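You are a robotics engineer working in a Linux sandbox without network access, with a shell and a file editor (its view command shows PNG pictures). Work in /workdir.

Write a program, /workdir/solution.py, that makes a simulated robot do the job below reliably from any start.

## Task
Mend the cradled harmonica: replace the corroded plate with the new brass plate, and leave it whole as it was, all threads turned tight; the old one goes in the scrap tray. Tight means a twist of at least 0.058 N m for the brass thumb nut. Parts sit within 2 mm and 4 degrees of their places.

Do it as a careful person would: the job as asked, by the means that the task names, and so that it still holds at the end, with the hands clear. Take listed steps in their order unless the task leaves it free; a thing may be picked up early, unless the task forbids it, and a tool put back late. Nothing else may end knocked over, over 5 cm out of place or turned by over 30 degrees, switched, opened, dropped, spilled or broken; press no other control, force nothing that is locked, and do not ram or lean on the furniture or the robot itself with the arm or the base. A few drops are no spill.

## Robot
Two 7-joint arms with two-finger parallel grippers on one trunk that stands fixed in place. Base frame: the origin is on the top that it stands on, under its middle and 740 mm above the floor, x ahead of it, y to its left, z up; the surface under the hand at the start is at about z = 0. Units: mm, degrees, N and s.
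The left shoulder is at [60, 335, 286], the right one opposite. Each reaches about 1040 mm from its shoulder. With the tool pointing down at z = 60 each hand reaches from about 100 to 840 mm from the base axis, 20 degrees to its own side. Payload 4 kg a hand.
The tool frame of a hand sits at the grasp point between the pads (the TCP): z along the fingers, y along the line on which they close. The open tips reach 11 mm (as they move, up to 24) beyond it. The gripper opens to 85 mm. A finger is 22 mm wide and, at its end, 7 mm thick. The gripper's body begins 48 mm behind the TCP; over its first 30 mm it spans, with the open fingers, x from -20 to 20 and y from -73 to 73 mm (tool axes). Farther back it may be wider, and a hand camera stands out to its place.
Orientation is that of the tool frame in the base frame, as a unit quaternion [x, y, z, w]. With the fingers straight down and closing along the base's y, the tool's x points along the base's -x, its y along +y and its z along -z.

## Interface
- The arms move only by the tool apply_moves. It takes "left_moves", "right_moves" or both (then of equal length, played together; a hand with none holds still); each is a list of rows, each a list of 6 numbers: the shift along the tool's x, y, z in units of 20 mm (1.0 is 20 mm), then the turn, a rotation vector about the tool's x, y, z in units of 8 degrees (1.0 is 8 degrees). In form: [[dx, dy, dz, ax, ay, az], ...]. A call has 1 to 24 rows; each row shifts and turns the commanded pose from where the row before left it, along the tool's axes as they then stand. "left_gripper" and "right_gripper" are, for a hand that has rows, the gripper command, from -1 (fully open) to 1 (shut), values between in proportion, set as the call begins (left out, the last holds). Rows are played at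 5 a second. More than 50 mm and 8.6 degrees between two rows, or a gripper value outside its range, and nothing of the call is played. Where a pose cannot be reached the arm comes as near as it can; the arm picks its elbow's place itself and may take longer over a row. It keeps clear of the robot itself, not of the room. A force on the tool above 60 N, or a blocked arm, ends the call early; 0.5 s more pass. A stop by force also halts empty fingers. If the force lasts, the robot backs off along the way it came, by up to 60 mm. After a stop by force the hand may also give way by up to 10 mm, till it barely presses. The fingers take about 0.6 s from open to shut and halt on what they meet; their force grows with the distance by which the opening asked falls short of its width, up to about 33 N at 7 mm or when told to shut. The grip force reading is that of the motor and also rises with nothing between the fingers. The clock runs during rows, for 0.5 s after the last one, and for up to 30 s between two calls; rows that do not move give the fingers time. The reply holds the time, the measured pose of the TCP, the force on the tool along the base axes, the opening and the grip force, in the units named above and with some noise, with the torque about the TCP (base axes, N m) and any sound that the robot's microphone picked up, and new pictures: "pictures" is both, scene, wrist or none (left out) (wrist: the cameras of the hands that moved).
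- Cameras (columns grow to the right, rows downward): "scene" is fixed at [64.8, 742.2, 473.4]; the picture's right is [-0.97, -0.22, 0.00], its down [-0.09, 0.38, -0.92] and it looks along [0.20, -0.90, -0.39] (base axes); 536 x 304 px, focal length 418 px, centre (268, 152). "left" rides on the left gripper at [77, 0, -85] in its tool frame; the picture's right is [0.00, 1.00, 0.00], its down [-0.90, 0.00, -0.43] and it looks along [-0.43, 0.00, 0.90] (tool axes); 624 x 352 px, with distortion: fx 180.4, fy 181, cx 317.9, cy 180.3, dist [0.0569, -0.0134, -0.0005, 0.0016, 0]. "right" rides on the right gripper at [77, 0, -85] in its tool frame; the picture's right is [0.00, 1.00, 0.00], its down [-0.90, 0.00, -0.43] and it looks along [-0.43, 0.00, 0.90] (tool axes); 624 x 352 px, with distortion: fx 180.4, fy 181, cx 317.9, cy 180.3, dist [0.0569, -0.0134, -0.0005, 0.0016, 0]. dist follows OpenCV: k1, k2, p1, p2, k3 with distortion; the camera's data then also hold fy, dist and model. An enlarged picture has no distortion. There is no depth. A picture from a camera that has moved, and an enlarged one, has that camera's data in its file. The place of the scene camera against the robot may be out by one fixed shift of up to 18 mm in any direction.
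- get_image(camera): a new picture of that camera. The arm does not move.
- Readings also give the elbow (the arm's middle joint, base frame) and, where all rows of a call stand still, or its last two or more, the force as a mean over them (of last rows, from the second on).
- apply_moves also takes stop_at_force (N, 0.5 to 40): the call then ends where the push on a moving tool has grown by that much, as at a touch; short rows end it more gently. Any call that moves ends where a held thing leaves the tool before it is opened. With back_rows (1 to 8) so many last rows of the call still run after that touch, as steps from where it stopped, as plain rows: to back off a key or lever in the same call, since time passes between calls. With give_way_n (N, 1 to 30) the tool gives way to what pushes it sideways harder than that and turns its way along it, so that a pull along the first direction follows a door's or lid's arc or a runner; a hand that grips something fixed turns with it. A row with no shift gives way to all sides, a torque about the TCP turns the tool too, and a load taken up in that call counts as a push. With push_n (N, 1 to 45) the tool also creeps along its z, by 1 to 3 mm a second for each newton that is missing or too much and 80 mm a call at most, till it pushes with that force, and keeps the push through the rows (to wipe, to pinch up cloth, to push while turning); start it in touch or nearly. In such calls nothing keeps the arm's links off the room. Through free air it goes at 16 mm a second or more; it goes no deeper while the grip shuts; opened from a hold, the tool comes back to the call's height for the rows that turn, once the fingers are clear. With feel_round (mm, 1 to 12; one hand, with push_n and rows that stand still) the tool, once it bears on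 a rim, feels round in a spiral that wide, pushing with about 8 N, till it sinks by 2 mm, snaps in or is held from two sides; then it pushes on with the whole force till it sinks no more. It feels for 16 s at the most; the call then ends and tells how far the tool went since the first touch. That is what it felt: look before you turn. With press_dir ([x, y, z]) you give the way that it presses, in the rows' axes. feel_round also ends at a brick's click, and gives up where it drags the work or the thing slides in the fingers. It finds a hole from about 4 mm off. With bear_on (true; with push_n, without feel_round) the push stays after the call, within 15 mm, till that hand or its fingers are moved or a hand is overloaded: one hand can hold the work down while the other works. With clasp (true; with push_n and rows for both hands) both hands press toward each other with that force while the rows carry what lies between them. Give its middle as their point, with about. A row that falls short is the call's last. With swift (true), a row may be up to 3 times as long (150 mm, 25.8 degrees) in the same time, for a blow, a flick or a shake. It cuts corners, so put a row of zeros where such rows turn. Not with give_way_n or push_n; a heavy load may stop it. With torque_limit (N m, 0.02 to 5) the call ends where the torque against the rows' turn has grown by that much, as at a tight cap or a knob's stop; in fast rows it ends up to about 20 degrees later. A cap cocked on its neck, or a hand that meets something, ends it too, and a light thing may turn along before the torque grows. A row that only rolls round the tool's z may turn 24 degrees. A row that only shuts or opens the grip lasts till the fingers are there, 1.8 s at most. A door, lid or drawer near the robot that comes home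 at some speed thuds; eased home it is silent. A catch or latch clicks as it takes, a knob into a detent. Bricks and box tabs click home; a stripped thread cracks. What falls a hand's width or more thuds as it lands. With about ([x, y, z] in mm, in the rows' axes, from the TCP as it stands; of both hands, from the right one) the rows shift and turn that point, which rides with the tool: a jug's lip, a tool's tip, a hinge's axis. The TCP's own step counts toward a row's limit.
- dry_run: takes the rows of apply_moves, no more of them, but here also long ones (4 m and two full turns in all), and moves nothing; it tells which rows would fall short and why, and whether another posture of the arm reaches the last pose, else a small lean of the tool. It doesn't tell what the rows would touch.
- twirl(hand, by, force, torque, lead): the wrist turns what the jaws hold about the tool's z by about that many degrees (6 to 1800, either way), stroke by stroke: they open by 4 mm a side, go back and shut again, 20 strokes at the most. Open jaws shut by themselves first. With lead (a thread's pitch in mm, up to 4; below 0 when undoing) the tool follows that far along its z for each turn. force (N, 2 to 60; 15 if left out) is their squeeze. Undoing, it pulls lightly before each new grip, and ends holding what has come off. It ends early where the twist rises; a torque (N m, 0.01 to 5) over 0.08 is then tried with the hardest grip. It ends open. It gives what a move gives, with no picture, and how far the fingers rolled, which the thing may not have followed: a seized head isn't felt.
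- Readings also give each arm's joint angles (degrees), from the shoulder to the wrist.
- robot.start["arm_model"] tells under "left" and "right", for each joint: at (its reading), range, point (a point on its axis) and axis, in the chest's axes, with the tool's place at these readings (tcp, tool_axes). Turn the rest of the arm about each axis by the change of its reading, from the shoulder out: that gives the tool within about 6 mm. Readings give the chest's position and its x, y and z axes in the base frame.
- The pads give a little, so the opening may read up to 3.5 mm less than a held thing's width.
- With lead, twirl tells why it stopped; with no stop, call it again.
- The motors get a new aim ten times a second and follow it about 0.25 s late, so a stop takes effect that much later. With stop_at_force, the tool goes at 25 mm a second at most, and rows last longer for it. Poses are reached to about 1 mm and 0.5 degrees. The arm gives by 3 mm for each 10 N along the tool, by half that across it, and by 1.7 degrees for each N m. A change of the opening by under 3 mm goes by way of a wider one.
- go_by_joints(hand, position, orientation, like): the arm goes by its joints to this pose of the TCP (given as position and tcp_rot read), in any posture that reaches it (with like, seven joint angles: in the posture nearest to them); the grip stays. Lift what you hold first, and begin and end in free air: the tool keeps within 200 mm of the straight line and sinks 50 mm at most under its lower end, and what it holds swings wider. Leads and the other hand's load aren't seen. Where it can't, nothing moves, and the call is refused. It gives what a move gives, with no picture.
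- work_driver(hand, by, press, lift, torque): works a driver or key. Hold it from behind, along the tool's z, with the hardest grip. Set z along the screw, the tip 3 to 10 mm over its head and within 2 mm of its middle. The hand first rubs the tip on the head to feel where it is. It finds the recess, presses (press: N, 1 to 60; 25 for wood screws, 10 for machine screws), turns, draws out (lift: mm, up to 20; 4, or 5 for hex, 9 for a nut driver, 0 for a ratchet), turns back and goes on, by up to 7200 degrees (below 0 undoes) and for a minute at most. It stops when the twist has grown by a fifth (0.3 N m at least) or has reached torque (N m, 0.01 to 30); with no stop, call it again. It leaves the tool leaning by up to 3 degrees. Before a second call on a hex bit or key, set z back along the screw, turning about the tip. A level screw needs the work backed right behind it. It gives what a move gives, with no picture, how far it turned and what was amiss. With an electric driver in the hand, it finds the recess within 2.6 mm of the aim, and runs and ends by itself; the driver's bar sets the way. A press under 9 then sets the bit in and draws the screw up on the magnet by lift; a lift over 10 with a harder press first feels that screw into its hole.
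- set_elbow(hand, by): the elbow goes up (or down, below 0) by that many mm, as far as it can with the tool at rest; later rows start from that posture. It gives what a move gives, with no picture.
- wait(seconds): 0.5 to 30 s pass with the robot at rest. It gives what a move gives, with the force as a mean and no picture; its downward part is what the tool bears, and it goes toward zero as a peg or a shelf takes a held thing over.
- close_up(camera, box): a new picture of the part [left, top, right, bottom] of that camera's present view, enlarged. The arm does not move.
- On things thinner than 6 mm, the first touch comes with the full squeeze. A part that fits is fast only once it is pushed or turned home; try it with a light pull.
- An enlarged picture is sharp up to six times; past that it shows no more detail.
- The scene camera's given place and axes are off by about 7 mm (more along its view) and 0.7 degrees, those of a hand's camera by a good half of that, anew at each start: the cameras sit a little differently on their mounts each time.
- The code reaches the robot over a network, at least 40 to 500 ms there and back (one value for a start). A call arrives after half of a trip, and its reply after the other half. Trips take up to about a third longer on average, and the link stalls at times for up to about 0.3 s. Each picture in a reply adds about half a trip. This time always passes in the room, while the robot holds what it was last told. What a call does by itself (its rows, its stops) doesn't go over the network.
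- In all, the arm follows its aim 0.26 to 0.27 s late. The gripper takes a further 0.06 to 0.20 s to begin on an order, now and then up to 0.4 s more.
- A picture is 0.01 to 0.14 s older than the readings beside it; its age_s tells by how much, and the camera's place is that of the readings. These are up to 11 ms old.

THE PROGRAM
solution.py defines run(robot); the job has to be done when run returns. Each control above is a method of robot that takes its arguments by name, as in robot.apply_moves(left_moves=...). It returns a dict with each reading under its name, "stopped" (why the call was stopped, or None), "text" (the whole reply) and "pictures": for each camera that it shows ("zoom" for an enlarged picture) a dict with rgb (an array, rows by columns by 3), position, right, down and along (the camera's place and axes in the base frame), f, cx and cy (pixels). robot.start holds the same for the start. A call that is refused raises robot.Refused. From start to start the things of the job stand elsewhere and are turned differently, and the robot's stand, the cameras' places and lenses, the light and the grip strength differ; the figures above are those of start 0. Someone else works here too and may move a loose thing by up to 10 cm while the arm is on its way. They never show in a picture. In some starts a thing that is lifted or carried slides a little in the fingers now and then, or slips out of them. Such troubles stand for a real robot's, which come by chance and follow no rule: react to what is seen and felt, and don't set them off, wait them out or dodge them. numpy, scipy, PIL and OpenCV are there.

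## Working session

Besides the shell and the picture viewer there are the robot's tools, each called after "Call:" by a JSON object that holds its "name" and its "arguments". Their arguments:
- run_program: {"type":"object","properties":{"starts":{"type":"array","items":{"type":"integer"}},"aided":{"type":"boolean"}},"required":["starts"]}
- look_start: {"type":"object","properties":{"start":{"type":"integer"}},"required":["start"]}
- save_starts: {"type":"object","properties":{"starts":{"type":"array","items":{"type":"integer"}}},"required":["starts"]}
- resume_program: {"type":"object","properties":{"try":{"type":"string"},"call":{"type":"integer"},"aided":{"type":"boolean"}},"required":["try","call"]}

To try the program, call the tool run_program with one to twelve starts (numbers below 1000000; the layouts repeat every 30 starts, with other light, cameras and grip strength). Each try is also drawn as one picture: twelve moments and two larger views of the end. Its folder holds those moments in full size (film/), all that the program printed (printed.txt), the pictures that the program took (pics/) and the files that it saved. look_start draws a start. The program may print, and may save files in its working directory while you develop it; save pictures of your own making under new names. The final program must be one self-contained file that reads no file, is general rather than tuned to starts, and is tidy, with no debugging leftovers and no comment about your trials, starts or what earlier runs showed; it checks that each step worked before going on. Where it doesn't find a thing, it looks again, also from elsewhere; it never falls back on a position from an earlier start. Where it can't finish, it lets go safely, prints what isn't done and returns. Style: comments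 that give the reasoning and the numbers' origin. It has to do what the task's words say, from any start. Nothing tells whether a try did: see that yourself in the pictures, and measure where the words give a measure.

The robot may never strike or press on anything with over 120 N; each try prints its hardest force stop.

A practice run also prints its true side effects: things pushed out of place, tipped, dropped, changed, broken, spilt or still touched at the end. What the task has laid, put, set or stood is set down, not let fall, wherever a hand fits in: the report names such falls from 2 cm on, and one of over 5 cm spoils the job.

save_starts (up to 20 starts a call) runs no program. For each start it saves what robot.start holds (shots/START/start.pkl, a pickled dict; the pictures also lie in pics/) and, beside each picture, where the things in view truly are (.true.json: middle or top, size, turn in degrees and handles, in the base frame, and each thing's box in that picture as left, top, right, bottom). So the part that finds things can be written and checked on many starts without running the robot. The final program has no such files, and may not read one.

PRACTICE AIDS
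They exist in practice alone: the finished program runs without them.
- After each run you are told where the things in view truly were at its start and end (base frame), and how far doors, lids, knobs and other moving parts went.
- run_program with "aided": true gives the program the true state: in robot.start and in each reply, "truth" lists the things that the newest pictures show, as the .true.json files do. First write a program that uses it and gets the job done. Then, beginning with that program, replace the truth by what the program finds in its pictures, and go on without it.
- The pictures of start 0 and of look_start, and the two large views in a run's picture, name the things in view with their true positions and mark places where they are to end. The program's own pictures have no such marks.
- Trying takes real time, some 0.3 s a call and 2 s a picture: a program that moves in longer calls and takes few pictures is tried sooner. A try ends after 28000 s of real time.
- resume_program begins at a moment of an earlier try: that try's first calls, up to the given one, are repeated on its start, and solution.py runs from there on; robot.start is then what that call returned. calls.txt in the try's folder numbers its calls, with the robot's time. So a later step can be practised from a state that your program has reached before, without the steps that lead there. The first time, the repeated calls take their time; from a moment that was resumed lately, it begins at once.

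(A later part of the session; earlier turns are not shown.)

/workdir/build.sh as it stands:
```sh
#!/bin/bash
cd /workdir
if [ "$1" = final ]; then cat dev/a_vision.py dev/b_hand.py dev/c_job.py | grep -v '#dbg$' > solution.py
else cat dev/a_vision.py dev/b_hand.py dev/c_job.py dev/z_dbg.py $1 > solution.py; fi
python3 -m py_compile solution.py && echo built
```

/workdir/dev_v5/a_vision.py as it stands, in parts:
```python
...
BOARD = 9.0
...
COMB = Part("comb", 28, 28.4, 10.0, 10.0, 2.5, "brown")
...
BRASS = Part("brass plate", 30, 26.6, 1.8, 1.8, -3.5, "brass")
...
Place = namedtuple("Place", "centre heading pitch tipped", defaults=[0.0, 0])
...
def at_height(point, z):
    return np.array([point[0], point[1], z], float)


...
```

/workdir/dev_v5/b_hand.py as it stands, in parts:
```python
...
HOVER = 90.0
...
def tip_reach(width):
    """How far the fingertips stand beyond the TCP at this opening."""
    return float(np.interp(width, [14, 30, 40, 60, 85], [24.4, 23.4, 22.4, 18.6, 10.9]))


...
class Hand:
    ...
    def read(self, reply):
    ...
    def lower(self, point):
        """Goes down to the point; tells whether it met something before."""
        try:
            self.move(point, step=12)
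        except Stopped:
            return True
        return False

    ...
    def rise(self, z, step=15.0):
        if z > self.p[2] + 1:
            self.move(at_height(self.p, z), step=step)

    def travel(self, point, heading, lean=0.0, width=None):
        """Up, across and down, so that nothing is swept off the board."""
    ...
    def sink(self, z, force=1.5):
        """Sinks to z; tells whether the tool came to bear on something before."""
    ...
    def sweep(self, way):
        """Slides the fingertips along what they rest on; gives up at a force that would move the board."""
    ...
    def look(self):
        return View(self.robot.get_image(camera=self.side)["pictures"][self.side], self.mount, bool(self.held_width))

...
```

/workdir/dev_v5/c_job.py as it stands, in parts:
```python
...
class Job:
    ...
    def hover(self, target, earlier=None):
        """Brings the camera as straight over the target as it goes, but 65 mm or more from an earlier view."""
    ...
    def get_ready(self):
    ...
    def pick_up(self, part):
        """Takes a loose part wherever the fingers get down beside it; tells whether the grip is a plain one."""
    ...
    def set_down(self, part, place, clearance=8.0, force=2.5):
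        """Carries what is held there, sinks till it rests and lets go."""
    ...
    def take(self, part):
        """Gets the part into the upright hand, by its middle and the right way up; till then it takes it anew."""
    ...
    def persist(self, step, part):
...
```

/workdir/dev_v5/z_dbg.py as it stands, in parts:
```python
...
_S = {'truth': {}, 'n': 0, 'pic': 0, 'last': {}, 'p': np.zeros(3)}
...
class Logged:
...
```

Call:
{"name": "run_program", "arguments": {"starts": [26,28], "aided": true}}

```text
start 26: the program ran to its end; ended at 153 s after 92 calls; force stops 0; side effects: none; picture: runs/041_start26/film.png
truly, at the start (base frame, mm): brass plate middle [212.0, -120.0, 18.0], turned -90.0 degrees; wooden comb middle [217.0, 95.0, 33.0], turned -90.0 degrees; silver plate middle [217.0, 95.0, 39.0], turned -90.0 degrees; top cover middle [217.0, 95.0, 43.0], turned -90.0 degrees; brass thumb nut middle [217.0, 168.0, 47.0], turned -90.0 degrees; brass thumb nut middle [217.0, 22.0, 47.0], turned -90.0 degrees; corroded plate middle [217.0, 95.0, 28.0], turned -90.0 degrees; harp scrap top [317.0, -115.0, 13.0], turned -90.0 degrees; harmonica leaflet middle [487.0, -25.0, 133.0], turned -92.0 degrees; scrap tray middle [317.0, -115.0, 19.0], turned -90.0 degrees; blue plug middle [459.0, -278.0, 6.0], turned -90.0 degrees; blue plug middle [459.0, -323.0, 6.0], turned -90.0 degrees; blue patch lead middle [362.0, -301.0, 3.0]; repair board middle [262.0, 95.0, 13.0], turned -90.0 degrees; red plug middle [459.0, 469.0, 6.0], turned -90.0 degrees; red patch lead middle [362.0, 492.0, 3.0]
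truly, at the end (base frame, mm): brass plate middle [253.0, 99.0, 10.0], turned -90.0 degrees; wooden comb middle [217.0, 95.0, 33.0], turned -90.0 degrees; silver plate middle [217.0, 95.0, 39.0], turned -90.0 degrees; top cover middle [217.0, 95.0, 43.0], turned -90.0 degrees; brass thumb nut middle [217.0, 168.0, 47.0], turned -90.0 degrees; brass thumb nut middle [217.0, 22.0, 47.0], turned -90.0 degrees; corroded plate middle [217.0, 95.0, 28.0], turned -90.0 degrees; harp scrap top [317.0, -115.0, 13.0], turned -90.0 degrees; repair board middle [262.0, 95.0, 13.0], turned -90.0 degrees; lower cover middle [217.0, 95.0, 34.0], turned -90.0 degrees; harmonica leaflet middle [487.0, -25.0, 133.0], turned -92.0 degrees; scrap tray middle [317.0, -115.0, 19.0], turned -90.0 degrees; red t-shirt middle [347.0, 683.0, 48.0]; white tub middle [325.0, 675.0, 43.0], turned -90.0 degrees; red patch lead middle [362.0, 492.0, 3.0]; red plug middle [459.0, 514.0, 6.0], turned -90.0 degrees
[37, 4, 10] y-90 t0 -> [37, 4, 10] y-90 t0 [262.0, 95.0, 13.0]

start 28: the program ran to its end; ended at 180 s after 106 calls; force stops 0; side effects: none; picture: runs/041_start28/film.png
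truly, at the start (base frame, mm): brass plate middle [212.0, -70.0, 18.0], turned -90.0 degrees; wooden comb middle [217.0, 145.0, 33.0], turned -90.0 degrees; silver plate middle [217.0, 145.0, 39.0], turned -90.0 degrees; top cover middle [217.0, 145.0, 43.0], turned -90.0 degrees; brass thumb nut middle [217.0, 218.0, 47.0], turned -90.0 degrees; brass thumb nut middle [217.0, 72.0, 47.0], turned -90.0 degrees; corroded plate middle [217.0, 145.0, 28.0], turned -90.0 degrees; harp scrap top [317.0, -65.0, 13.0], turned -90.0 degrees; scrap tray middle [317.0, -65.0, 19.0], turned -90.0 degrees; red plug middle [459.0, 519.0, 6.0], turned -90.0 degrees; red plug middle [459.0, 564.0, 6.0], turned -90.0 degrees; harmonica leaflet middle [513.0, 195.0, 133.0], turned -83.0 degrees; red patch lead middle [362.0, 542.0, 3.0]; blue plug middle [459.0, -228.0, 6.0], turned -90.0 degrees; repair board middle [262.0, 145.0, 13.0], turned -90.0 degrees; lower cover middle [217.0, 145.0, 34.0], turned -90.0 degrees
truly, at the end (base frame, mm): brass plate middle [252.0, 156.0, 10.0], turned -90.0 degrees; wooden comb middle [217.0, 145.0, 33.0], turned -90.0 degrees; silver plate middle [217.0, 145.0, 39.0], turned -90.0 degrees; top cover middle [217.0, 145.0, 43.0], turned -90.0 degrees; brass thumb nut middle [217.0, 218.0, 47.0], turned -90.0 degrees; brass thumb nut middle [217.0, 72.0, 47.0], turned -90.0 degrees; corroded plate middle [217.0, 145.0, 28.0], turned -90.0 degrees; harp scrap top [317.0, -65.0, 13.0], turned -90.0 degrees; repair board middle [262.0, 145.0, 13.0], turned -90.0 degrees; lower cover middle [217.0, 145.0, 34.0], turned -90.0 degrees; harmonica leaflet middle [513.0, 195.0, 133.0], turned -83.0 degrees; scrap tray middle [317.0, -65.0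, 19.0], turned -90.0 degrees; red t-shirt middle [347.0, 733.0, 48.0]; red patch lead middle [362.0, 542.0, 3.0]; white tub middle [325.0, 725.0, 43.0], turned -90.0 degrees; red plug middle [459.0, 564.0, 6.0], turned -90.0 degrees
[36, 11, 10] y-90 t0 -> [36, 11, 10] y-90 t0 [262.0, 145.0, 13.0]
```

```bash
cd /workdir && tail -42 runs/041_start26/log.txt | cut -c1-230
```

```text
overlap 0.0 0 5.8
  #57 t90 n2 {'right_': 0.46} p [ 211.2 -119.1   36.7] h89.8 F [-0.1  0.2  0.4] T [-0.01, 0.02, 0.03] w 29.9 g 19.5 J [55, 28, 1, 140, -3, 10, 39] 
  #58 t92 n2  p [ 211.2 -119.1   36.7] h89.8 F [-0.3  0.1  0. ] T [-0.01, -0.02, 0.05] w 29.9 g 19.2 J [55, 28, 1, 140, -3, 10, 39] 
grasp brass plate 29.9 shift [ 0.58 -0.1  19.7 ] lean 0
  #59 t93 n3 {'push_n': 3} p [ 211.6 -119.3   39.8] h89.8 F [ 0.1  0.  -0.2] T [-0.01, 0.0, 0.01] w 29.9 g 19.8 J [55, 28, 1, 140, -3, 11, 39] 
  #60 t94 n4  p [ 211.5 -119.3   39.6] h89.8 F [ 0.2  0.2 -0.3] T [-0.03, -0.01, -0.02] w 29.9 g 20.1 J [55, 28, 1, 140, -3, 11, 39] 
pull brass plate True -0.3
  #61 t95 n4  p [ 211.4 -118.9   71.7] h90.0 F [-0.1  0.6 -1. ] T [-0.04, 0.03, 0.0] w 29.9 g 19.2 J [56, 21, 2, 139, -2, 19, 38] 
TRUE brasn [217, 168, 47] y-90 t0 z[41, 52] | brasn [217, 22, 47] y-90 t0 z[41, 52] | brasp [211, -120, 53] y-90 t0 z[52, 54] | corrp [217, 95, 28] y-90 t0 z[27, 28] | lowec [217, 95, 34] y-90 t0 z[21, 48] | repab [262, 95, 13] y-
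  #62 t96 n2  p [ 210.7 -119.6   87. ] h89.8 F [ 0.2 -0.3  0.5] T [0.04, -0.02, -0.03] w 29.9 g 19.9 J [56, 18, 2, 138, -2, 23, 38] 
  #63 t106 n10 {'stop_a': 4} p [250.4  99.8  87. ] h89.8 F [ 0.2  0.5 -0.3] T [0.0, -0.05, -0.03] w 29.9 g 19.4 J [68, 36, 3, 99, -3, 44, 26] 
  #64 t108 n4 {'stop_a': 4} p [251.9  99.7  67. ] h89.8 F [-0.9 -0.5  0.2] T [0.02, -0.02, 0.01] w 29.9 g 19.7 J [67, 38, 3, 100, -3, 41, 26] ["stopped in row 3 (right hand): the force on the tool changed by as much as was asked; 
  #65 t109 n2 {'right_': 0.2} p [252.6 100.1  67.9] h89.8 F [1.4 0.2 1.3] T [0.03, 0.05, 0.02] w 33.9 g 0.0 J [67, 38, 3, 100, -3, 41, 26] 
  #66 t110 n2  p [253.2  99.   90.8] h89.8 F [ 0.1 -0.8 -0.5] T [0.02, 0.0, -0.02] w 33.9 g 0.0 J [67, 36, 3, 99, -2, 44, 26] 
  #67 get_image 
  #68 t112 n4  p [253.5 100.   90.5] h180.5 F [-1.   0.2 -0.8] T [0.03, -0.05, 0.0] w 33.9 g 0.0 J [31, 53, -61, 97, 52, 62, 71] 
  #69 t114 n6 {'right_': 0.91} p [254.9  -8.9  90.8] h180.3 F [0.5 0.3 0.2] T [0.0, 0.02, -0.04] w 4.1 g 0.0 J [17, 46, -64, 116, 53, 54, 69] 
  #70 t116 n5 {'stop_a': 4} p [253.9  -9.   72.3] h180.3 F [ 0.4  0.  -0.1] T [0.03, 0.0, -0.02] w 4.1 g 0.1 J [18, 47, -61, 117, 56, 51, 67] 
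  #71 t116 n1 {'stop_a': 4} p [254.   -9.   72.6] h180.3 F [ 0.4 -0.5  0. ] T [0.0, -0.01, 0.03] w 4.1 g 0.0 J [18, 47, -61, 117, 56, 51, 67] 
  #72 t117 n1 {'stop_a': 4} p [252.9  -8.7  71.6] h180.1 F [0.2 0.8 1. ] T [-0.05, -0.02, 0.0] w 4.1 g 0.1 J [19, 48, -61, 117, 56, 51, 67] 
  #73 t118 n1 {'stop_a': 4} p [252.7  -9.9  72.1] h180.1 F [0.9 0.1 0.3] T [0.01, -0.03, 0.01] w 4.1 g 0.1 J [19, 47, -61, 117, 56, 51, 67] 
  #74 t119 n1 {'stop_a': 4} p [253.3  -9.3  71.9] h180.1 F [ 0.3  0.8 -0.5] T [0.01, -0.04, -0.02] w 4.1 g 0.1 J [19, 48, -61, 117, 56, 51, 67] 
  #75 t122 n12 {'push_n': 1.5} p [253.   -9.3  65. ] h180.1 F [-0.   0.1 -0. ] T [-0.03, 0.02, 0.0] w 4.1 g 0.0 J [19, 48, -60, 117, 57, 51, 66] 
  #76 t125 n12 {'push_n': 1.5} p [252.7  -9.2  58.2] h180.1 F [ 0.  -0.1 -0.1] T [0.02, 0.02, 0.03] w 4.1 g 0.1 J [20, 49, -59, 117, 58, 50, 65] 
  #77 t128 n12 {'push_n': 1.5} p [252.9  -9.4  52. ] h180.1 F [ 0.2 -0.1 -0.1] T [0.02, 0.01, 0.01] w 4.1 g 0.1 J [20, 49, -58, 117, 59, 49, 64] 
  #78 t131 n12 {'push_n': 1.5} p [252.7  -9.4  45. ] h180.1 F [ 0.1 -0.2 -0.1] T [-0.03, -0.01, 0.01] w 4.1 g 0.1 J [21, 50, -57, 118, 60, 48, 64] 
  #79 t134 n12 {'push_n': 1.5} p [252.9  -9.1  38.8] h180.1 F [-0.  -0.2 -0.1] T [0.04, 0.0, 0.02] w 4.1 g 0.0 J [21, 51, -57, 118, 61, 47, 63] 
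  #80 t137 n12 {'push_n': 1.5} p [253.1  -9.   33.3] h180.1 F [ 0.1 -0.1  0.7] T [0.26, -0.02, 0.04] w 3.7 g 3.0 J [22, 51, -56, 118, 62, 47, 62] 
  #81 t140 n12 {'push_n': 1.5} p [253.2  -8.7  33.3] h180.1 F [-0.3 -0.2  1.9] T [0.09, 0.01, 0.03] w 3.7 g 0.5 J [22, 51, -56, 118, 62, 47, 62] 
felt True 8.9
  #82 t141 n4 {'push_n': 1} p [253.    2.4  33.3] h180.1 F [ 1.  -2.1  4.3] T [-0.02, -0.02, 0.01] w 3.7 g 0.1 J [23, 52, -56, 116, 61, 48, 63] 
  #83 t143 n4 {'push_n': 1} p [253.5  13.8  34.2] h180.1 F [ 1.1 -2.6  2.1] T [-0.04, 0.03, -0.02] w 4.0 g 0.0 J [24, 52, -56, 114, 60, 49, 63] 
  #84 t144 n4 {'push_n': 1} p [253.   26.5  34.7] h180.1 F [ 0.7 -1.3  3.4] T [-0.11, -0.03, -0.01] w 2.9 g 0.1 J [26, 53, -56, 112, 60, 50, 64] 
  #85 t145 n4 {'push_n': 1} p [261.9  34.4  35. ] h180.1 F [-0.3 -0.5  2.2] T [-0.05, 0.02, -0.02] w 3.1 g 0.0 J [25, 54, -56, 110, 59, 51, 66] 
  #86 t147 n4 {'push_n': 1} p [270.9  42.2  34.9] h180.1 F [-0.5 -1.8  2.6] T [-0.08, 0.04, 0.0] w 3.1 g 0.0 J [25, 54, -56, 108, 59, 52, 67] 
  #87 t148 n4 {'push_n': 1} p [280.1  49.9  33.5] h180.1 F [-0.7  0.1  0. ] T [-0.01, 0.0, -0.03] w 3.9 g 0.0 J [25, 55, -56, 106, 58, 53, 69] 
  #88 t150 n4 {'push_n': 1} p [287.8  56.9  33.2] h180.1 F [-1.3 -0.5  3.2] T [0.1, 0.02, 0.01] w 3.7 g 1.3 J [26, 56, -56, 104, 58, 54, 71] 
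TRUE brasn [217, 168, 46] y-90 t0 z[41, 52] | brasn [217, 22, 46] y-90 t0 z[41, 52] | brasp [253, 99, 10] y-90 t0 z[9, 10] | lowec [217, 95, 34] y-90 t0 z[21, 47]
  #89 t151 n4  p [287.3  57.6  90. ] h180.1 F [ 0.3 -0.1 -0.8] T [-0.01, -0.02, 0.02] w 4.1 g 0.0 J [23, 51, -60, 101, 51, 60, 75] 
  #90 t152 n4  p [332.4  95.4  89.6] h180.1 F [ 0.  -0.1 -0.4] T [0.0, -0.03, -0.01] w 4.1 g 0.1 J [25, 55, -59, 90, 51, 65, 82] 
  #91 get_image 
  #92 get_image 
```

```bash
cd /workdir && cat > dev/x10.py <<'EOF'

def truth_of(job, key):
    job.hand.look()
    return [x for x in _S['truth'] if key in x['name'] and 'centre' in x]
def run(robot):
    robot = Logged(robot)
    job = Job(robot); hand = job.hand
    job.get_ready()
    part = BRASS
    job.places[COMB] = job.spots[COMB]
    job.locate = (lambda f: lambda p: True if p == COMB else f(p))(job.locate)
    job.take(part)
    goal = Place(at_height(job.middle + [85, -45, 0], BOARD), 90)
    job.set_down(part, goal)
    hand.rise(HOVER)
    for lean, width in ((0, 4), (-20, 4), (20, 4), (35, 4), (0, 14), (-35, 4)):
        try:
            job.hover(goal.centre)
            t = truth_of(job, 'brass plate')[0]
            c = np.array(t['centre'], float)
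            end = c - [0, 81, 0]
            tips = tip_reach(4)
            sin, cos = np.sin(np.radians(lean)), np.cos(np.radians(lean))
            # front corner of the tip 8 mm behind the end
            p = np.array([end[0], end[1] - 8 - tips * sin - 11 * cos, BOARD + tips * cos + 11 * abs(sin)])
            hand.travel(at_height(p, HOVER), 90, lean, width=width)
            hand.lower(p + [0, 0, 6])
            hand.sink(p[2] - 4)
            z0 = hand.p[2] - p[2]
            hand.sweep(np.array([0, 24., 0]))
            z1 = hand.p[2] - p[2]
            dy = hand.p[1] - p[1]
            hand.rise(HOVER)
            job.hover(goal.centre)
            t2 = truth_of(job, 'brass plate')[0]
            print('lean', lean, 'w', width, 'z %.1f %.1f dy %.1f' % (z0, z1, dy), 'moved', np.subtract(t2['centre'], c), t2['yaw'], truth_of(job, 'repair board')[0]['centre'])
        except Trouble as t:
            print('FAILED', lean, t)
            hand.rise(HOVER)
EOF
./build.sh dev/x10.py
```

```text
built
```

Call:
{"name": "run_program", "arguments": {"starts": [26], "aided": true}}

```text
start 26: the program ran to its end; ended at 223 s after 148 calls; force stops 0; side effects: none; picture: runs/042_start26/film.png
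truly, at the start (base frame, mm): brass plate middle [212.0, -120.0, 18.0], turned -90.0 degrees; wooden comb middle [217.0, 95.0, 33.0], turned -90.0 degrees; silver plate middle [217.0, 95.0, 39.0], turned -90.0 degrees; top cover middle [217.0, 95.0, 43.0], turned -90.0 degrees; brass thumb nut middle [217.0, 168.0, 47.0], turned -90.0 degrees; brass thumb nut middle [217.0, 22.0, 47.0], turned -90.0 degrees; corroded plate middle [217.0, 95.0, 28.0], turned -90.0 degrees; harp scrap top [317.0, -115.0, 13.0], turned -90.0 degrees; harmonica leaflet middle [487.0, -25.0, 133.0], turned -92.0 degrees; scrap tray middle [317.0, -115.0, 19.0], turned -90.0 degrees; blue plug middle [459.0, -278.0, 6.0], turned -90.0 degrees; blue plug middle [459.0, -323.0, 6.0], turned -90.0 degrees; blue patch lead middle [362.0, -301.0, 3.0]; repair board middle [262.0, 95.0, 13.0], turned -90.0 degrees; red plug middle [459.0, 469.0, 6.0], turned -90.0 degrees; red patch lead middle [362.0, 492.0, 3.0]
truly, at the end (base frame, mm): brass plate middle [299.0, 126.0, 20.0], turned -90.0 degrees; wooden comb middle [217.0, 104.0, 33.0], turned -90.0 degrees; silver plate middle [217.0, 104.0, 39.0], turned -90.0 degrees; top cover middle [217.0, 104.0, 43.0], turned -90.0 degrees; brass thumb nut middle [217.0, 177.0, 47.0], turned -90.0 degrees; brass thumb nut middle [217.0, 31.0, 47.0], turned -90.0 degrees; corroded plate middle [217.0, 104.0, 28.0], turned -90.0 degrees; harp scrap top [313.0, -53.0, 13.0], turned -91.0 degrees; scrap tray middle [313.0, -53.0, 19.0], turned -91.0 degrees; repair board middle [262.0, 105.0, 13.0], turned -90.0 degrees; lower cover middle [217.0, 104.0, 34.0], turned -90.0 degrees; harmonica leaflet middle [487.0, -25.0, 133.0], turned -92.0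 degrees; trackball ball middle [191.0, -289.0, 31.0], turned 71.0 degrees; blue patch lead middle [362.0, -301.0, 3.0]; small white dish middle [191.0, -289.0, 10.0], turned -109.0 degrees; red t-shirt middle [347.0, 683.0, 48.0]
lean 0 w 4 z 3.6 3.8 dy 19.9 moved [-1. 10. -1.] -90.0 [262.0, 102.0, 13.0]
lean -20 w 4 z 3.8 3.9 dy 5.6 moved [0. 3. 0.] -90.0 [262.0, 105.0, 13.0]
lean 20 w 4 z 3.8 4.2 dy 24.8 moved [0. 8. 1.] -90.0 [262.0, 105.0, 13.0]
lean 35 w 4 z 3.8 3.9 dy 23.7 moved [-2. 14. -2.] -90.0 [262.0, 105.0, 13.0]
lean 0 w 14 z 13.9 14.2 dy 24.2 moved [ 0. 16.  0.] -90.0 [262.0, 105.0, 13.0]
lean -35 w 4 z 3.8 5.9 dy 22.2 moved [ 0. 25.  0.] -90.0 [262.0, 105.0, 13.0]
```

```bash
cd /workdir && sed -i 's/\[85, -45, 0\]/[85, 20, 0]/; s/np.array(\[0, 24., 0\])/np.array([0, 18., 0])/' dev/x10.py && ./build.sh dev/x10.py
```

```text
built
```

Call:
{"name": "run_program", "arguments": {"starts": [26], "aided": true}}

```text
start 26: the program crashed; ended at 103 s after 70 calls; force stops 0; side effects: none; picture: runs/043_start26/film.png
truly, at the start (base frame, mm): brass plate middle [212.0, -120.0, 18.0], turned -90.0 degrees; wooden comb middle [217.0, 95.0, 33.0], turned -90.0 degrees; silver plate middle [217.0, 95.0, 39.0], turned -90.0 degrees; top cover middle [217.0, 95.0, 43.0], turned -90.0 degrees; brass thumb nut middle [217.0, 168.0, 47.0], turned -90.0 degrees; brass thumb nut middle [217.0, 22.0, 47.0], turned -90.0 degrees; corroded plate middle [217.0, 95.0, 28.0], turned -90.0 degrees; harp scrap top [317.0, -115.0, 13.0], turned -90.0 degrees; harmonica leaflet middle [487.0, -25.0, 133.0], turned -92.0 degrees; scrap tray middle [317.0, -115.0, 19.0], turned -90.0 degrees; blue plug middle [459.0, -278.0, 6.0], turned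 -90.0 degrees; blue plug middle [459.0, -323.0, 6.0], turned -90.0 degrees; blue patch lead middle [362.0, -301.0, 3.0]; repair board middle [262.0, 95.0, 13.0], turned -90.0 degrees; red plug middle [459.0, 469.0, 6.0], turned -90.0 degrees; red patch lead middle [362.0, 492.0, 3.0]
truly, at the end (base frame, mm): brass plate middle [208.0, -121.0, 18.0], turned -90.0 degrees; wooden comb middle [217.0, 95.0, 33.0], turned -90.0 degrees; silver plate middle [217.0, 95.0, 39.0], turned -90.0 degrees; top cover middle [217.0, 95.0, 43.0], turned -90.0 degrees; brass thumb nut middle [217.0, 168.0, 47.0], turned -90.0 degrees; brass thumb nut middle [217.0, 22.0, 47.0], turned -90.0 degrees; corroded plate middle [217.0, 95.0, 28.0], turned -90.0 degrees; harp scrap top [317.0, -115.0, 13.0], turned -90.0 degrees; scrap tray middle [317.0, -115.0, 19.0], turned -90.0 degrees; trackball ball middle [191.0, -289.0, 31.0], turned 71.0 degrees; small white dish middle [191.0, -289.0, 10.0], turned -109.0 degrees; lower cover middle [217.0, 95.0, 34.0], turned -90.0 degrees; repair board middle [262.0, 95.0, 13.0], turned -90.0 degrees; blue patch lead middle [362.0, -301.0, 3.0]; harmonica leaflet middle [487.0, -25.0, 133.0], turned -92.0 degrees; blue plug middle [459.0, -278.0, 6.0], turned -90.0 degrees
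Traceback (most recent call last):
  File "solution.py", line 1419, in run
    job.take(part)
    ~~~~~~~~^^^^^^
  File "solution.py", line 1114, in take
    plain, tipped = self.pick_up(part), self.places[part].tipped
                    ~~~~~~~~~~~~^^^^^^
  File "solution.py", line 1016, in pick_up
    self.lift(part, place)
    ~~~~~~~~~^^^^^^^^^^^^^
  File "solution.py", line 942, in lift
    hand.rise(point[2], step=10)
    ~~~~~~~~~^^^^^^^^^^^^^^^^^^^
  File "solution.py", line 549, in rise
    self.move(at_height(self.p, z), step=step)
    ~~~~~~~~~^^^^^^^^^^^^^^^^^^^^^^^^^^^^^^^^^
  File "solution.py", line 503, in move
    stop = self.play(rows + STILL * still, width, **({"stop_at_force": 4} if among_things else {}))
  File "solution.py", line 485, in play
    raise Slipped("it slipped out of the fingers")
<run_path>.Slipped: it slipped out of the fingers
```

```bash
cd /workdir && sed -i 's/^    job.take(part)$/    job.persist(job.take, part)/' dev/x10.py && ./build.sh dev/x10.py
```

```text
built
```

Call:
{"name": "run_program", "arguments": {"starts": [26], "aided": true}}

```text
start 26: the program crashed; ended at 1385 s after 831 calls; force stops 0; side effects: none; picture: runs/044_start26/film.png
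truly, at the start (base frame, mm): brass plate middle [212.0, -120.0, 18.0], turned -90.0 degrees; wooden comb middle [217.0, 95.0, 33.0], turned -90.0 degrees; silver plate middle [217.0, 95.0, 39.0], turned -90.0 degrees; top cover middle [217.0, 95.0, 43.0], turned -90.0 degrees; brass thumb nut middle [217.0, 168.0, 47.0], turned -90.0 degrees; brass thumb nut middle [217.0, 22.0, 47.0], turned -90.0 degrees; corroded plate middle [217.0, 95.0, 28.0], turned -90.0 degrees; harp scrap top [317.0, -115.0, 13.0], turned -90.0 degrees; harmonica leaflet middle [487.0, -25.0, 133.0], turned -92.0 degrees; scrap tray middle [317.0, -115.0, 19.0], turned -90.0 degrees; blue plug middle [459.0, -278.0, 6.0], turned -90.0 degrees; blue plug middle [459.0, -323.0, 6.0], turned -90.0 degrees; blue patch lead middle [362.0, -301.0, 3.0]; repair board middle [262.0, 95.0, 13.0], turned -90.0 degrees; red plug middle [459.0, 469.0, 6.0], turned -90.0 degrees; red patch lead middle [362.0, 492.0, 3.0]
truly, at the end (base frame, mm): brass plate middle [276.0, 95.0, 10.0], turned -90.0 degrees; wooden comb middle [217.0, 95.0, 33.0], turned -90.0 degrees; silver plate middle [217.0, 95.0, 39.0], turned -90.0 degrees; top cover middle [217.0, 95.0, 43.0], turned -90.0 degrees; brass thumb nut middle [217.0, 168.0, 47.0], turned -90.0 degrees; brass thumb nut middle [217.0, 22.0, 47.0], turned -90.0 degrees; corroded plate middle [217.0, 95.0, 28.0], turned -90.0 degrees; harp scrap top [317.0, -115.0, 13.0], turned -90.0 degrees; repair board middle [262.0, 95.0, 13.0], turned -90.0 degrees; lower cover middle [217.0, 95.0, 34.0], turned -90.0 degrees; scrap tray middle [317.0, -115.0, 19.0], turned -90.0 degrees; harmonica leaflet middle [487.0, -25.0, 133.0], turned -92.0 degrees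; red t-shirt middle [347.0, 683.0, 48.0]; white tub middle [325.0, 675.0, 43.0], turned -90.0 degrees; red patch lead middle [362.0, 492.0, 3.0]; red plug middle [459.0, 514.0, 6.0], turned -90.0 degrees
brass plate: it slipped out of the fingers
brass plate: it slipped out of the fingers
brass plate: it slipped out of the fingers
brass plate: the brass plate can't be got straight into the hand
brass plate: the brass plate can't be got straight into the hand
brass plate: the brass plate can't be got straight into the hand
Traceback (most recent call last):
  File "solution.py", line 1419, in run
    job.persist(job.take, part)
    ~~~~~~~~~~~^^^^^^^^^^^^^^^^
  File "solution.py", line 1342, in persist
    raise Trouble(f"six tries with the {part.name} failed")
<run_path>.Trouble: six tries with the brass plate failed
```

```bash
cd /workdir && grep -n -B14 "SETBACK" runs/044_start26/log.txt | grep -v close_up | cut -c1-250 | head -60
```

```text
78-  #51 t79 n7 {'right_': 0.15} p [ 212.  -119.5   89.2] h89.8 F [ 0.5 -0.1  0.1] T [0.02, 0.0, -0.01] w 36.7 g 0.2 J [51, 18, -2, 137, 2, 23, 33] 
79-  #52 t81 n4 {'stop_a': 4} p [ 211.2 -119.4   46.8] h89.9 F [ 0.1 -0.4  0. ] T [0.02, -0.03, 0.03] w 36.7 g 0.1 J [52, 26, -1, 140, 3, 13, 32] 
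80-  #53 t84 n11 {'push_n': 1.5} p [ 211.3 -119.2   41.4] h89.9 F [ 0.  -0.1 -0.1] T [-0.02, 0.0, 0.02] w 36.7 g 0.0 J [52, 27, -1, 140, 3, 11, 32] 
81-  #54 t86 n5 {'push_n': 1.5} p [ 211.2 -119.2   39.4] h89.9 F [ 0.1  0.2 -0. ] T [-0.01, 0.02, 0.02] w 36.7 g 0.1 J [52, 28, -1, 140, 3, 11, 32] 
82-  #55 t87 n3 {'push_n': 1.5} p [ 211.  -119.2   38.5] h89.9 F [-0.   0.2  0.1] T [0.0, -0.02, -0.02] w 36.7 g 0.2 J [52, 28, -1, 140, 3, 10, 32] 
83-  #56 t88 n3 {'push_n': 1.5} p [ 210.9 -119.4   36. ] h89.9 F [-0.  -0.1  0.2] T [0.02, -0.02, -0.01] w 36.7 g 0.0 J [52, 28, -1, 140, 3, 10, 32] 
84-overlap 0.0 0 6.2
85-  #57 t90 n2 {'right_': 0.46} p [ 210.9 -119.3   36.1] h89.9 F [-0.1  0.2  0.1] T [0.02, -0.03, -0.03] w 30.3 g 20.0 J [53, 28, -1, 140, 3, 10, 32] 
86-  #58 t91 n2  p [ 210.9 -119.3   36.1] h89.9 F [-0.  -0.3  0.5] T [-0.04, -0.02, -0.04] w 30.3 g 19.9 J [53, 28, -1, 140, 3, 10, 32] 
87-grasp brass plate 30.3 shift [ 0.38  0.09 19.1 ] lean 0
88-  #59 t92 n3 {'push_n': 3} p [ 210.9 -119.1   39.1] h89.9 F [-0.2 -0.1 -0.4] T [0.02, 0.04, 0.01] w 30.3 g 19.8 J [52, 28, -1, 140, 3, 11, 32] 
89-  #60 t94 n4  p [ 210.9 -119.2   38.9] h89.9 F [-0.   0.2 -0.5] T [-0.01, -0.01, 0.03] w 30.3 g 20.1 J [52, 28, -1, 140, 3, 11, 32] 
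90-pull brass plate True -0.52
91-  #61 t96 n4  p [ 211.5 -118.8   70.5] h90.0 F [-0.4 -0.3  0.1] T [-0.03, -0.02, -0.01] w 23.0 g 0.1 J [51, 21, -2, 139, 3, 19, 32] ['stopped in row 4 (right hand): the held thing left the tool; the commanded pose is now the measured one']
92:SETBACK take brass plate it slipped out of the fingers
--
112-  #75 t114 n1 {'stop_a': 4} p [ 208.7 -120.    46.2] h90.0 F [0.9 0.1 0.4] T [0.01, -0.03, 0.01] w 35.4 g 0.1 J [50, 26, -5, 140, 12, 12, 23] 
113-  #76 t117 n11 {'push_n': 1.5} p [ 208.4 -120.2   40.6] h90.0 F [-0.1 -0.1 -0.1] T [0.01, 0.01, -0.01] w 35.4 g 0.1 J [50, 27, -5, 141, 12, 11, 22] 
114-  #77 t118 n4 {'push_n': 1.5} p [ 208.2 -120.2   38.5] h89.8 F [0.  0.1 0. ] T [0.02, 0.01, 0.02] w 35.4 g 0.1 J [50, 28, -4, 141, 12, 10, 22] 
115-  #78 t120 n3 {'push_n': 1.5} p [ 208.2 -120.5   37.4] h89.8 F [ 0.3 -0.2 -0.1] T [0.03, 0.0, 0.0] w 35.4 g 0.1 J [50, 28, -4, 141, 12, 10, 22] 
116-  #79 t121 n3 {'push_n': 1.5} p [ 208.4 -120.5   36.4] h89.8 F [ 0.2 -0.  -0.4] T [-0.01, -0.02, -0.03] w 35.4 g 0.1 J [51, 28, -4, 141, 12, 10, 22] 
117-overlap 0.0 -0.018 5.622
118-  #80 t123 n2 {'right_': 0.46} p [ 208.6 -120.3   35.9] h89.8 F [ 0.1 -0.  -0.1] T [-0.03, 0.01, 0.01] w 29.9 g 19.7 J [51, 28, -4, 141, 12, 10, 22] 
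119-  #81 t124 n2  p [ 208.6 -120.3   35.9] h89.8 F [-0.   0.1 -0. ] T [-0.01, 0.02, -0.02] w 29.9 g 19.8 J [51, 28, -4, 141, 12, 10, 22] 
120-grasp brass plate 29.9 shift [ 0.04  0.66 19.08] lean 0
121-  #82 t125 n3 {'push_n': 3} p [ 208.3 -120.3   38. ] h89.8 F [-0.3 -0.  -0.2] T [0.02, 0.02, 0.02] w 29.9 g 19.7 J [50, 28, -4, 141, 12, 10, 22] 
122-  #83 t126 n3 {'push_n': 3} p [ 208.4 -119.9   40.9] h89.8 F [ 0.   0.2 -0.3] T [-0.03, -0.02, 0.01] w 29.9 g 19.1 J [50, 27, -5, 141, 12, 11, 22] 
123-  #84 t128 n4  p [ 208.3 -119.9   40.7] h89.8 F [-0.1 -0.1 -0.4] T [0.0, -0.01, -0.03] w 29.9 g 19.9 J [50, 27, -5, 141, 12, 11, 22] 
124-pull brass plate True -0.42
125-  #85 t130 n4  p [ 208.3 -120.4   71.9] h89.8 F [-0.7 -0.2  0. ] T [-0.02, 0.01, 0.02] w 23.0 g 0.2 J [47, 21, -9, 138, 10, 20, 24] ['stopped in row 4 (right hand): the held thing left the tool; the commanded pose is now the measured one']
126:SETBACK take brass plate it slipped out of the fingers
--
303-  #216 t346 n6 {'right_': 0.15} p [276.2  89.9  89. ] h90.3 F [-0.1 -0.8 -1.1] T [0.02, 0.01, 0.0] w 36.4 g 0.2 J [19, 39, -39, 128, -3, -8, 47] 
304-  #217 t349 n5 {'stop_a': 4} p [273.6  88.   40.6] h90.3 F [0.3 0.7 0. ] T [-0.04, -0.03, -0.02] w 36.4 g 0.2 J [22, 47, -35, 129, -1, -17, 49] 
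305-  #218 t350 n1 {'stop_a': 4} p [273.7  88.   40.8] h90.3 F [ 0.  -0.4  0. ] T [-0.04, -0.03, 0.0] w 36.4 g 0.0 J [22, 47, -35, 129, -1, -17, 49] 
306-  #219 t350 n1 {'stop_a': 4} p [275.4  88.4  40.8] h90.3 F [ 0.4 -0.9 -0.5] T [0.01, 0.01, 0.03] w 36.4 g 0.1 J [22, 47, -35, 129, -1, -16, 49] 
307-  #220 t353 n11 {'push_n': 1.5} p [275.5  88.4  34.3] h90.3 F [0.1 0.1 0.1] T [-0.05, 0.02, -0.01] w 36.4 g 0.3 J [22, 48, -35, 129, 0, -17, 49] 
308-  #221 t354 n3 {'push_n': 1.5} p [275.5  88.4  34.3] h90.2 F [0.3 0.1 1.8] T [0.02, 0.01, 0.02] w 36.4 g 0.1 J [22, 48, -35, 129, 0, -17, 49] 
309-overlap -6.868 35.183 1.943
310-  #222 t357 n2 {'right_': 0.46} p [274.6  87.9  35.2] h90.4 F [-0.4 -0.9  2.9] T [-0.01, 0.06, 0.12] w 29.2 g 18.6 J [22, 48, -35, 129, 0, -17, 49] 
311-  #223 t358 n2  p [274.6  87.9  35.2] h90.4 F [-0.  -1.5  3.6] T [-0.02, 0.03, 0.11] w 29.2 g 19.0 J [22, 48, -35, 129, 0, -17, 49] 
312-grasp brass plate 29.2 shift [-7.59  0.73 26.24] lean 35
313-  #224 t359 n3 {'push_n': 3} p [275.1  88.6  40.4] h90.2 F [-0.1 -0.3  0.1] T [-0.02, 0.0, -0.01] w 29.2 g 18.9 J [22, 48, -35, 129, 0, -16, 48] 
314-  #225 t360 n4  p [275.   88.6  40.2] h90.2 F [ 0.1  0.1 -0.4] T [0.0, -0.03, 0.0] w 29.2 g 18.9 J [22, 48, -35, 129, 0, -16, 48] 
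315-pull brass plate True -0.35
316-  #226 t362 n4  p [274.9  88.3  79. ] h90.2 F [-0.3 -0.2 -0.1] T [0.02, 0.01, 0.02] w 22.4 g 0.2 J [20, 41, -38, 128, -1, -9, 46] ['stopped in row 4 (right hand): the held thing left the tool; the commanded pose is now the measured one']
317:SETBACK take brass plate it slipped out of the fingers
--
657-  #475 t789 n3 {'push_n': 3} p [275.   89.2  39.9] h90.3 F [ 0.3 -0.3  0.2] T [0.01, 0.01, 0.01] w 29.7 g 19.4 J [21, 48, -36, 129, -3, -16, 52] 
658-  #476 t790 n4  p [275.1  89.1  39.8] h90.3 F [ 0.1  0.1 -0.5] T [0.0, 0.01, 0.05] w 29.7 g 19.1 J [21, 48, -36, 129, -3, -16, 52] 
659-pull brass plate True -0.47
660-  #477 t792 n4  p [274.9  88.2  78.9] h90.1 F [ 0.4  0.4 -0.4] T [-0.01, 0.0, 0.03] w 29.7 g 19.4 J [19, 41, -39, 128, -4, -10, 50] 
661-  #478 t792 n1 {'stop_a': 4} p [274.1  87.   78.9] h90.3 F [-0.7  0.1 -0.5] T [-0.02, 0.02, 0.02] w 29.7 g 19.2 J [19, 41, -39, 129, -4, -10, 50] 
662-TRUE brasp [274, 94, 54] y-89 t0 z[53, 54]
663-  #479 t794 n2 {'stop_a': 4} p [276.1  87.9  78.7] h90.3 F [ 0.3  0.3 -0.3] T [-0.02, 0.02, 0.02] w 29.7 g 19.4 J [19, 42, -39, 128, -4, -9, 50] 
664-  #480 t795 n3 {'stop_a': 4} p [276.2  88.5  53.7] h90.5 F [-0.6  0.3 -0.1] T [0.02, 0.03, 0.0] w 29.7 g 19.5 J [21, 45, -37, 129, -3, -14, 51] 
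665-  #481 t798 n12 {'push_n': 2.5} p [275.9  88.4  40.7] h90.5 F [-0.  -0.  -0.5] T [-0.01, -0.02, 0.0] w 29.7 g 19.0 J [22, 48, -36, 129, -3, -16, 51] 
666-  #482 t801 n12 {'push_n': 2.5} p [275.4  88.   35.3] h90.5 F [ 0.1 -0.2  0.9] T [0.03, 0.01, 0.02] w 29.7 g 18.6 J [22, 48, -35, 129, -3, -17, 51] 
667-  #483 t803 n8 {'push_n': 2.5} p [275.4  88.   35.3] h90.5 F [-0.5 -0.7  1.8] T [0.0, 0.0, -0.02] w 29.7 g 19.3 J [22, 48, -35, 129, -3, -17, 51] 
668-set down brass plate -10.165
```

```bash
cd /workdir && python3 - <<'EOF'
s=open('dev/x10.py').read()
s=s.replace("""    job.persist(job.take, part)
    goal = Place(at_height(job.middle + [85, 20, 0], BOARD), 90)
    job.set_down(part, goal)
""","""    goal = Place(at_height(job.middle + [85, 20, 0], BOARD), 90)
    job.persist(lambda p: (job.pick_up(p), job.set_down(p, goal)), part)
""")
open('dev/x10.py','w').write(s)
EOF
./build.sh dev/x10.py
```

```text
built
```

Call:
{"name": "run_program", "arguments": {"starts": [26], "aided": true}}

```text
start 26: the program ran to its end; ended at 226 s after 155 calls; force stops 0; side effects: none; picture: runs/045_start26/film.png
truly, at the start (base frame, mm): brass plate middle [212.0, -120.0, 18.0], turned -90.0 degrees; wooden comb middle [217.0, 95.0, 33.0], turned -90.0 degrees; silver plate middle [217.0, 95.0, 39.0], turned -90.0 degrees; top cover middle [217.0, 95.0, 43.0], turned -90.0 degrees; brass thumb nut middle [217.0, 168.0, 47.0], turned -90.0 degrees; brass thumb nut middle [217.0, 22.0, 47.0], turned -90.0 degrees; corroded plate middle [217.0, 95.0, 28.0], turned -90.0 degrees; harp scrap top [317.0, -115.0, 13.0], turned -90.0 degrees; harmonica leaflet middle [487.0, -25.0, 133.0], turned -92.0 degrees; scrap tray middle [317.0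, -115.0, 19.0], turned -90.0 degrees; blue plug middle [459.0, -278.0, 6.0], turned -90.0 degrees; blue plug middle [459.0, -323.0, 6.0], turned -90.0 degrees; blue patch lead middle [362.0, -301.0, 3.0]; repair board middle [262.0, 95.0, 13.0], turned -90.0 degrees; red plug middle [459.0, 469.0, 6.0], turned -90.0 degrees; red patch lead middle [362.0, 492.0, 3.0]
truly, at the end (base frame, mm): brass plate middle [282.0, 160.0, 10.0], turned -83.0 degrees; wooden comb middle [218.0, 98.0, 33.0], turned -90.0 degrees; silver plate middle [218.0, 98.0, 39.0], turned -90.0 degrees; top cover middle [218.0, 98.0, 43.0], turned -90.0 degrees; brass thumb nut middle [217.0, 171.0, 47.0], turned -90.0 degrees; brass thumb nut middle [218.0, 25.0, 47.0], turned -90.0 degrees; corroded plate middle [218.0, 98.0, 28.0], turned -90.0 degrees; harp scrap top [318.0, -112.0, 13.0], turned -90.0 degrees; repair board middle [263.0, 98.0, 13.0], turned -90.0 degrees; lower cover middle [218.0, 98.0, 34.0], turned -90.0 degrees; scrap tray middle [318.0, -112.0, 19.0], turned -90.0 degrees; harmonica leaflet middle [487.0, -25.0, 133.0], turned -92.0 degrees; red t-shirt middle [347.0, 683.0, 48.0]; white tub middle [325.0, 675.0, 43.0], turned -90.0 degrees; trackball ball middle [191.0, -289.0, 31.0], turned 71.0 degrees; red patch lead middle [362.0, 492.0, 3.0]
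lean 0 w 4 z 0.0 -0.1 dy 19.3 moved [-7. 11. -2.] -90.0 [262.0, 95.0, 13.0]
lean -20 w 4 z -0.1 -0.1 dy 18.5 moved [-2. 12.  0.] -89.0 [262.0, 95.0, 13.0]
lean 20 w 4 z 0.0 0.2 dy 17.4 moved [-1.  2.  0.] -89.0 [262.0, 95.0, 13.0]
lean 35 w 4 z 0.0 0.2 dy 18.9 moved [0. 0. 0.] -89.0 [262.0, 95.0, 13.0]
lean 0 w 14 z 0.0 0.0 dy 14.3 moved [1. 7. 0.] -89.0 [263.0, 98.0, 13.0]
lean -35 w 4 z 0.2 0.0 dy 18.5 moved [-9. 12. -2.] -83.0 [263.0, 98.0, 13.0]
```

```bash
cd /workdir && for f in runs/*/log.txt; do grep -H "^DROP" $f | grep -v "nut" | sed 's/runs\///; s/\/log.txt:DROP//' ; done | cut -c1-150 | head -70; echo; for f in runs/*/log.txt; do grep -H "SETBACK.*slipped" $f | sed 's/runs\///; s/\/log.txt:SETBACK//' ; done | cut -c1-100
```

```text
029_start30 top cover [24.26 10.69] ['topc [267, 107, 12] y-90 t180 z[9, 15]']
029_start32 top cover [ 19.82 -20.24] ['topc [311, 27, 12] y-94 t180 z[9, 15]']
029_start34 top cover [7.97 3.32] ['topc [243, 100, 21] y-90 t48 z[9, 34]']
029_start39 top cover [34.48 15.45] ['topc [251, 109, 12] y-91 t0 z[9, 15]']
030_start30 25 [216.19  -3.14  23.03] ['brasn [217, 168, 47] y-90 t0 z[41, 52]', 'brasn [216, -3, 15] y155 t0 z[9, 20]']
030_start30 36 [216.22 -14.05  12.36] ['brasn [217, 168, 47] y-90 t0 z[41, 52]', 'brasn [215, -12, 15] y160 t0 z[9, 20]']
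030_start30 39 [216.23 -16.89   9.59] ['brasn [217, 168, 47] y-90 t0 z[41, 52]', 'brasn [216, -18, 15] y150 t0 z[9, 20]']
030_start32 27 [266.75 -54.24  20.09] ['brasn [267, 118, 47] y-90 t0 z[41, 52]', 'brasn [266, -53, 15] y158 t0 z[9, 20]']
030_start32 30 [266.73 -57.08  17.23] ['brasn [267, 118, 47] y-90 t0 z[41, 52]', 'brasn [281, -56, 15] y107 t90 z[6, 25]']
030_start34 4 [217.31  17.69  43.86] ['brasn [213, -18, 15] y127 t0 z[9, 20]']
030_start34 15 [217.34   6.25  32.78] ['brasn [217, 0, 15] y-119 t180 z[9, 20]']
030_start39 38 [216.4  -16.08  10.21] ['brasn [217, -16, 15] y158 t0 z[9, 20]']
030_start39 15 [216.41   7.27  32.88] ['brasn [199, -24, 15] y80 t90 z[6, 25]']
033_start30 top cover [20.52  9.26] topc [263, 104, 12] y-89 t180 z[9, 15]
033_start30 top cover [29.41 13.05] topc [271, 108, 12] y-88 t180 z[9, 15]
033_start30 silver plate [31.74 14.01] silvp [250, 109, 10] y-90 t0 z[9, 11]
033_start32 top cover [ 17.07 -17.48] topc [304, 28, 12] y-89 t180 z[9, 15]
033_start32 top cover [ 17.86 -20.19] topc [312, 25, 12] y-95 t180 z[9, 15]
033_start32 silver plate [ 10.51 -11.89] silvp [286, 33, 23] y-90 t70 z[9, 38]
033_start34 top cover [3.35 1.5 ] topc [273, 94, 12] y-92 t180 z[9, 15]
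033_start34 top cover [12.63  5.6 ] topc [262, 99, 12] y-91 t180 z[9, 15]
033_start34 silver plate [18.84  8.13] silvp [261, 104, 10] y-94 t180 z[9, 11]
033_start34 silver plate [23.94 10.6 ] silvp [236, 105, 24] y-90 t84 z[9, 39]

028_start16 screw_on left nut it slipped out of the fingers
028_start18 park silver plate it slipped out of the fingers
028_start27 install brass plate it slipped out of the fingers
033_start34 install top cover it slipped out of the fingers
033_start34 install top cover it slipped out of the fingers
035_start15 install top cover it slipped out of the fingers
035_start20 park top cover it slipped out of the fingers
035_start21 park top cover it slipped out of the fingers
037_start21 park top cover it slipped out of the fingers
038_start26 unscrew right nut it slipped out of the fingers
044_start26 take brass plate it slipped out of the fingers
044_start26 take brass plate it slipped out of the fingers
044_start26 take brass plate it slipped out of the fingers
```

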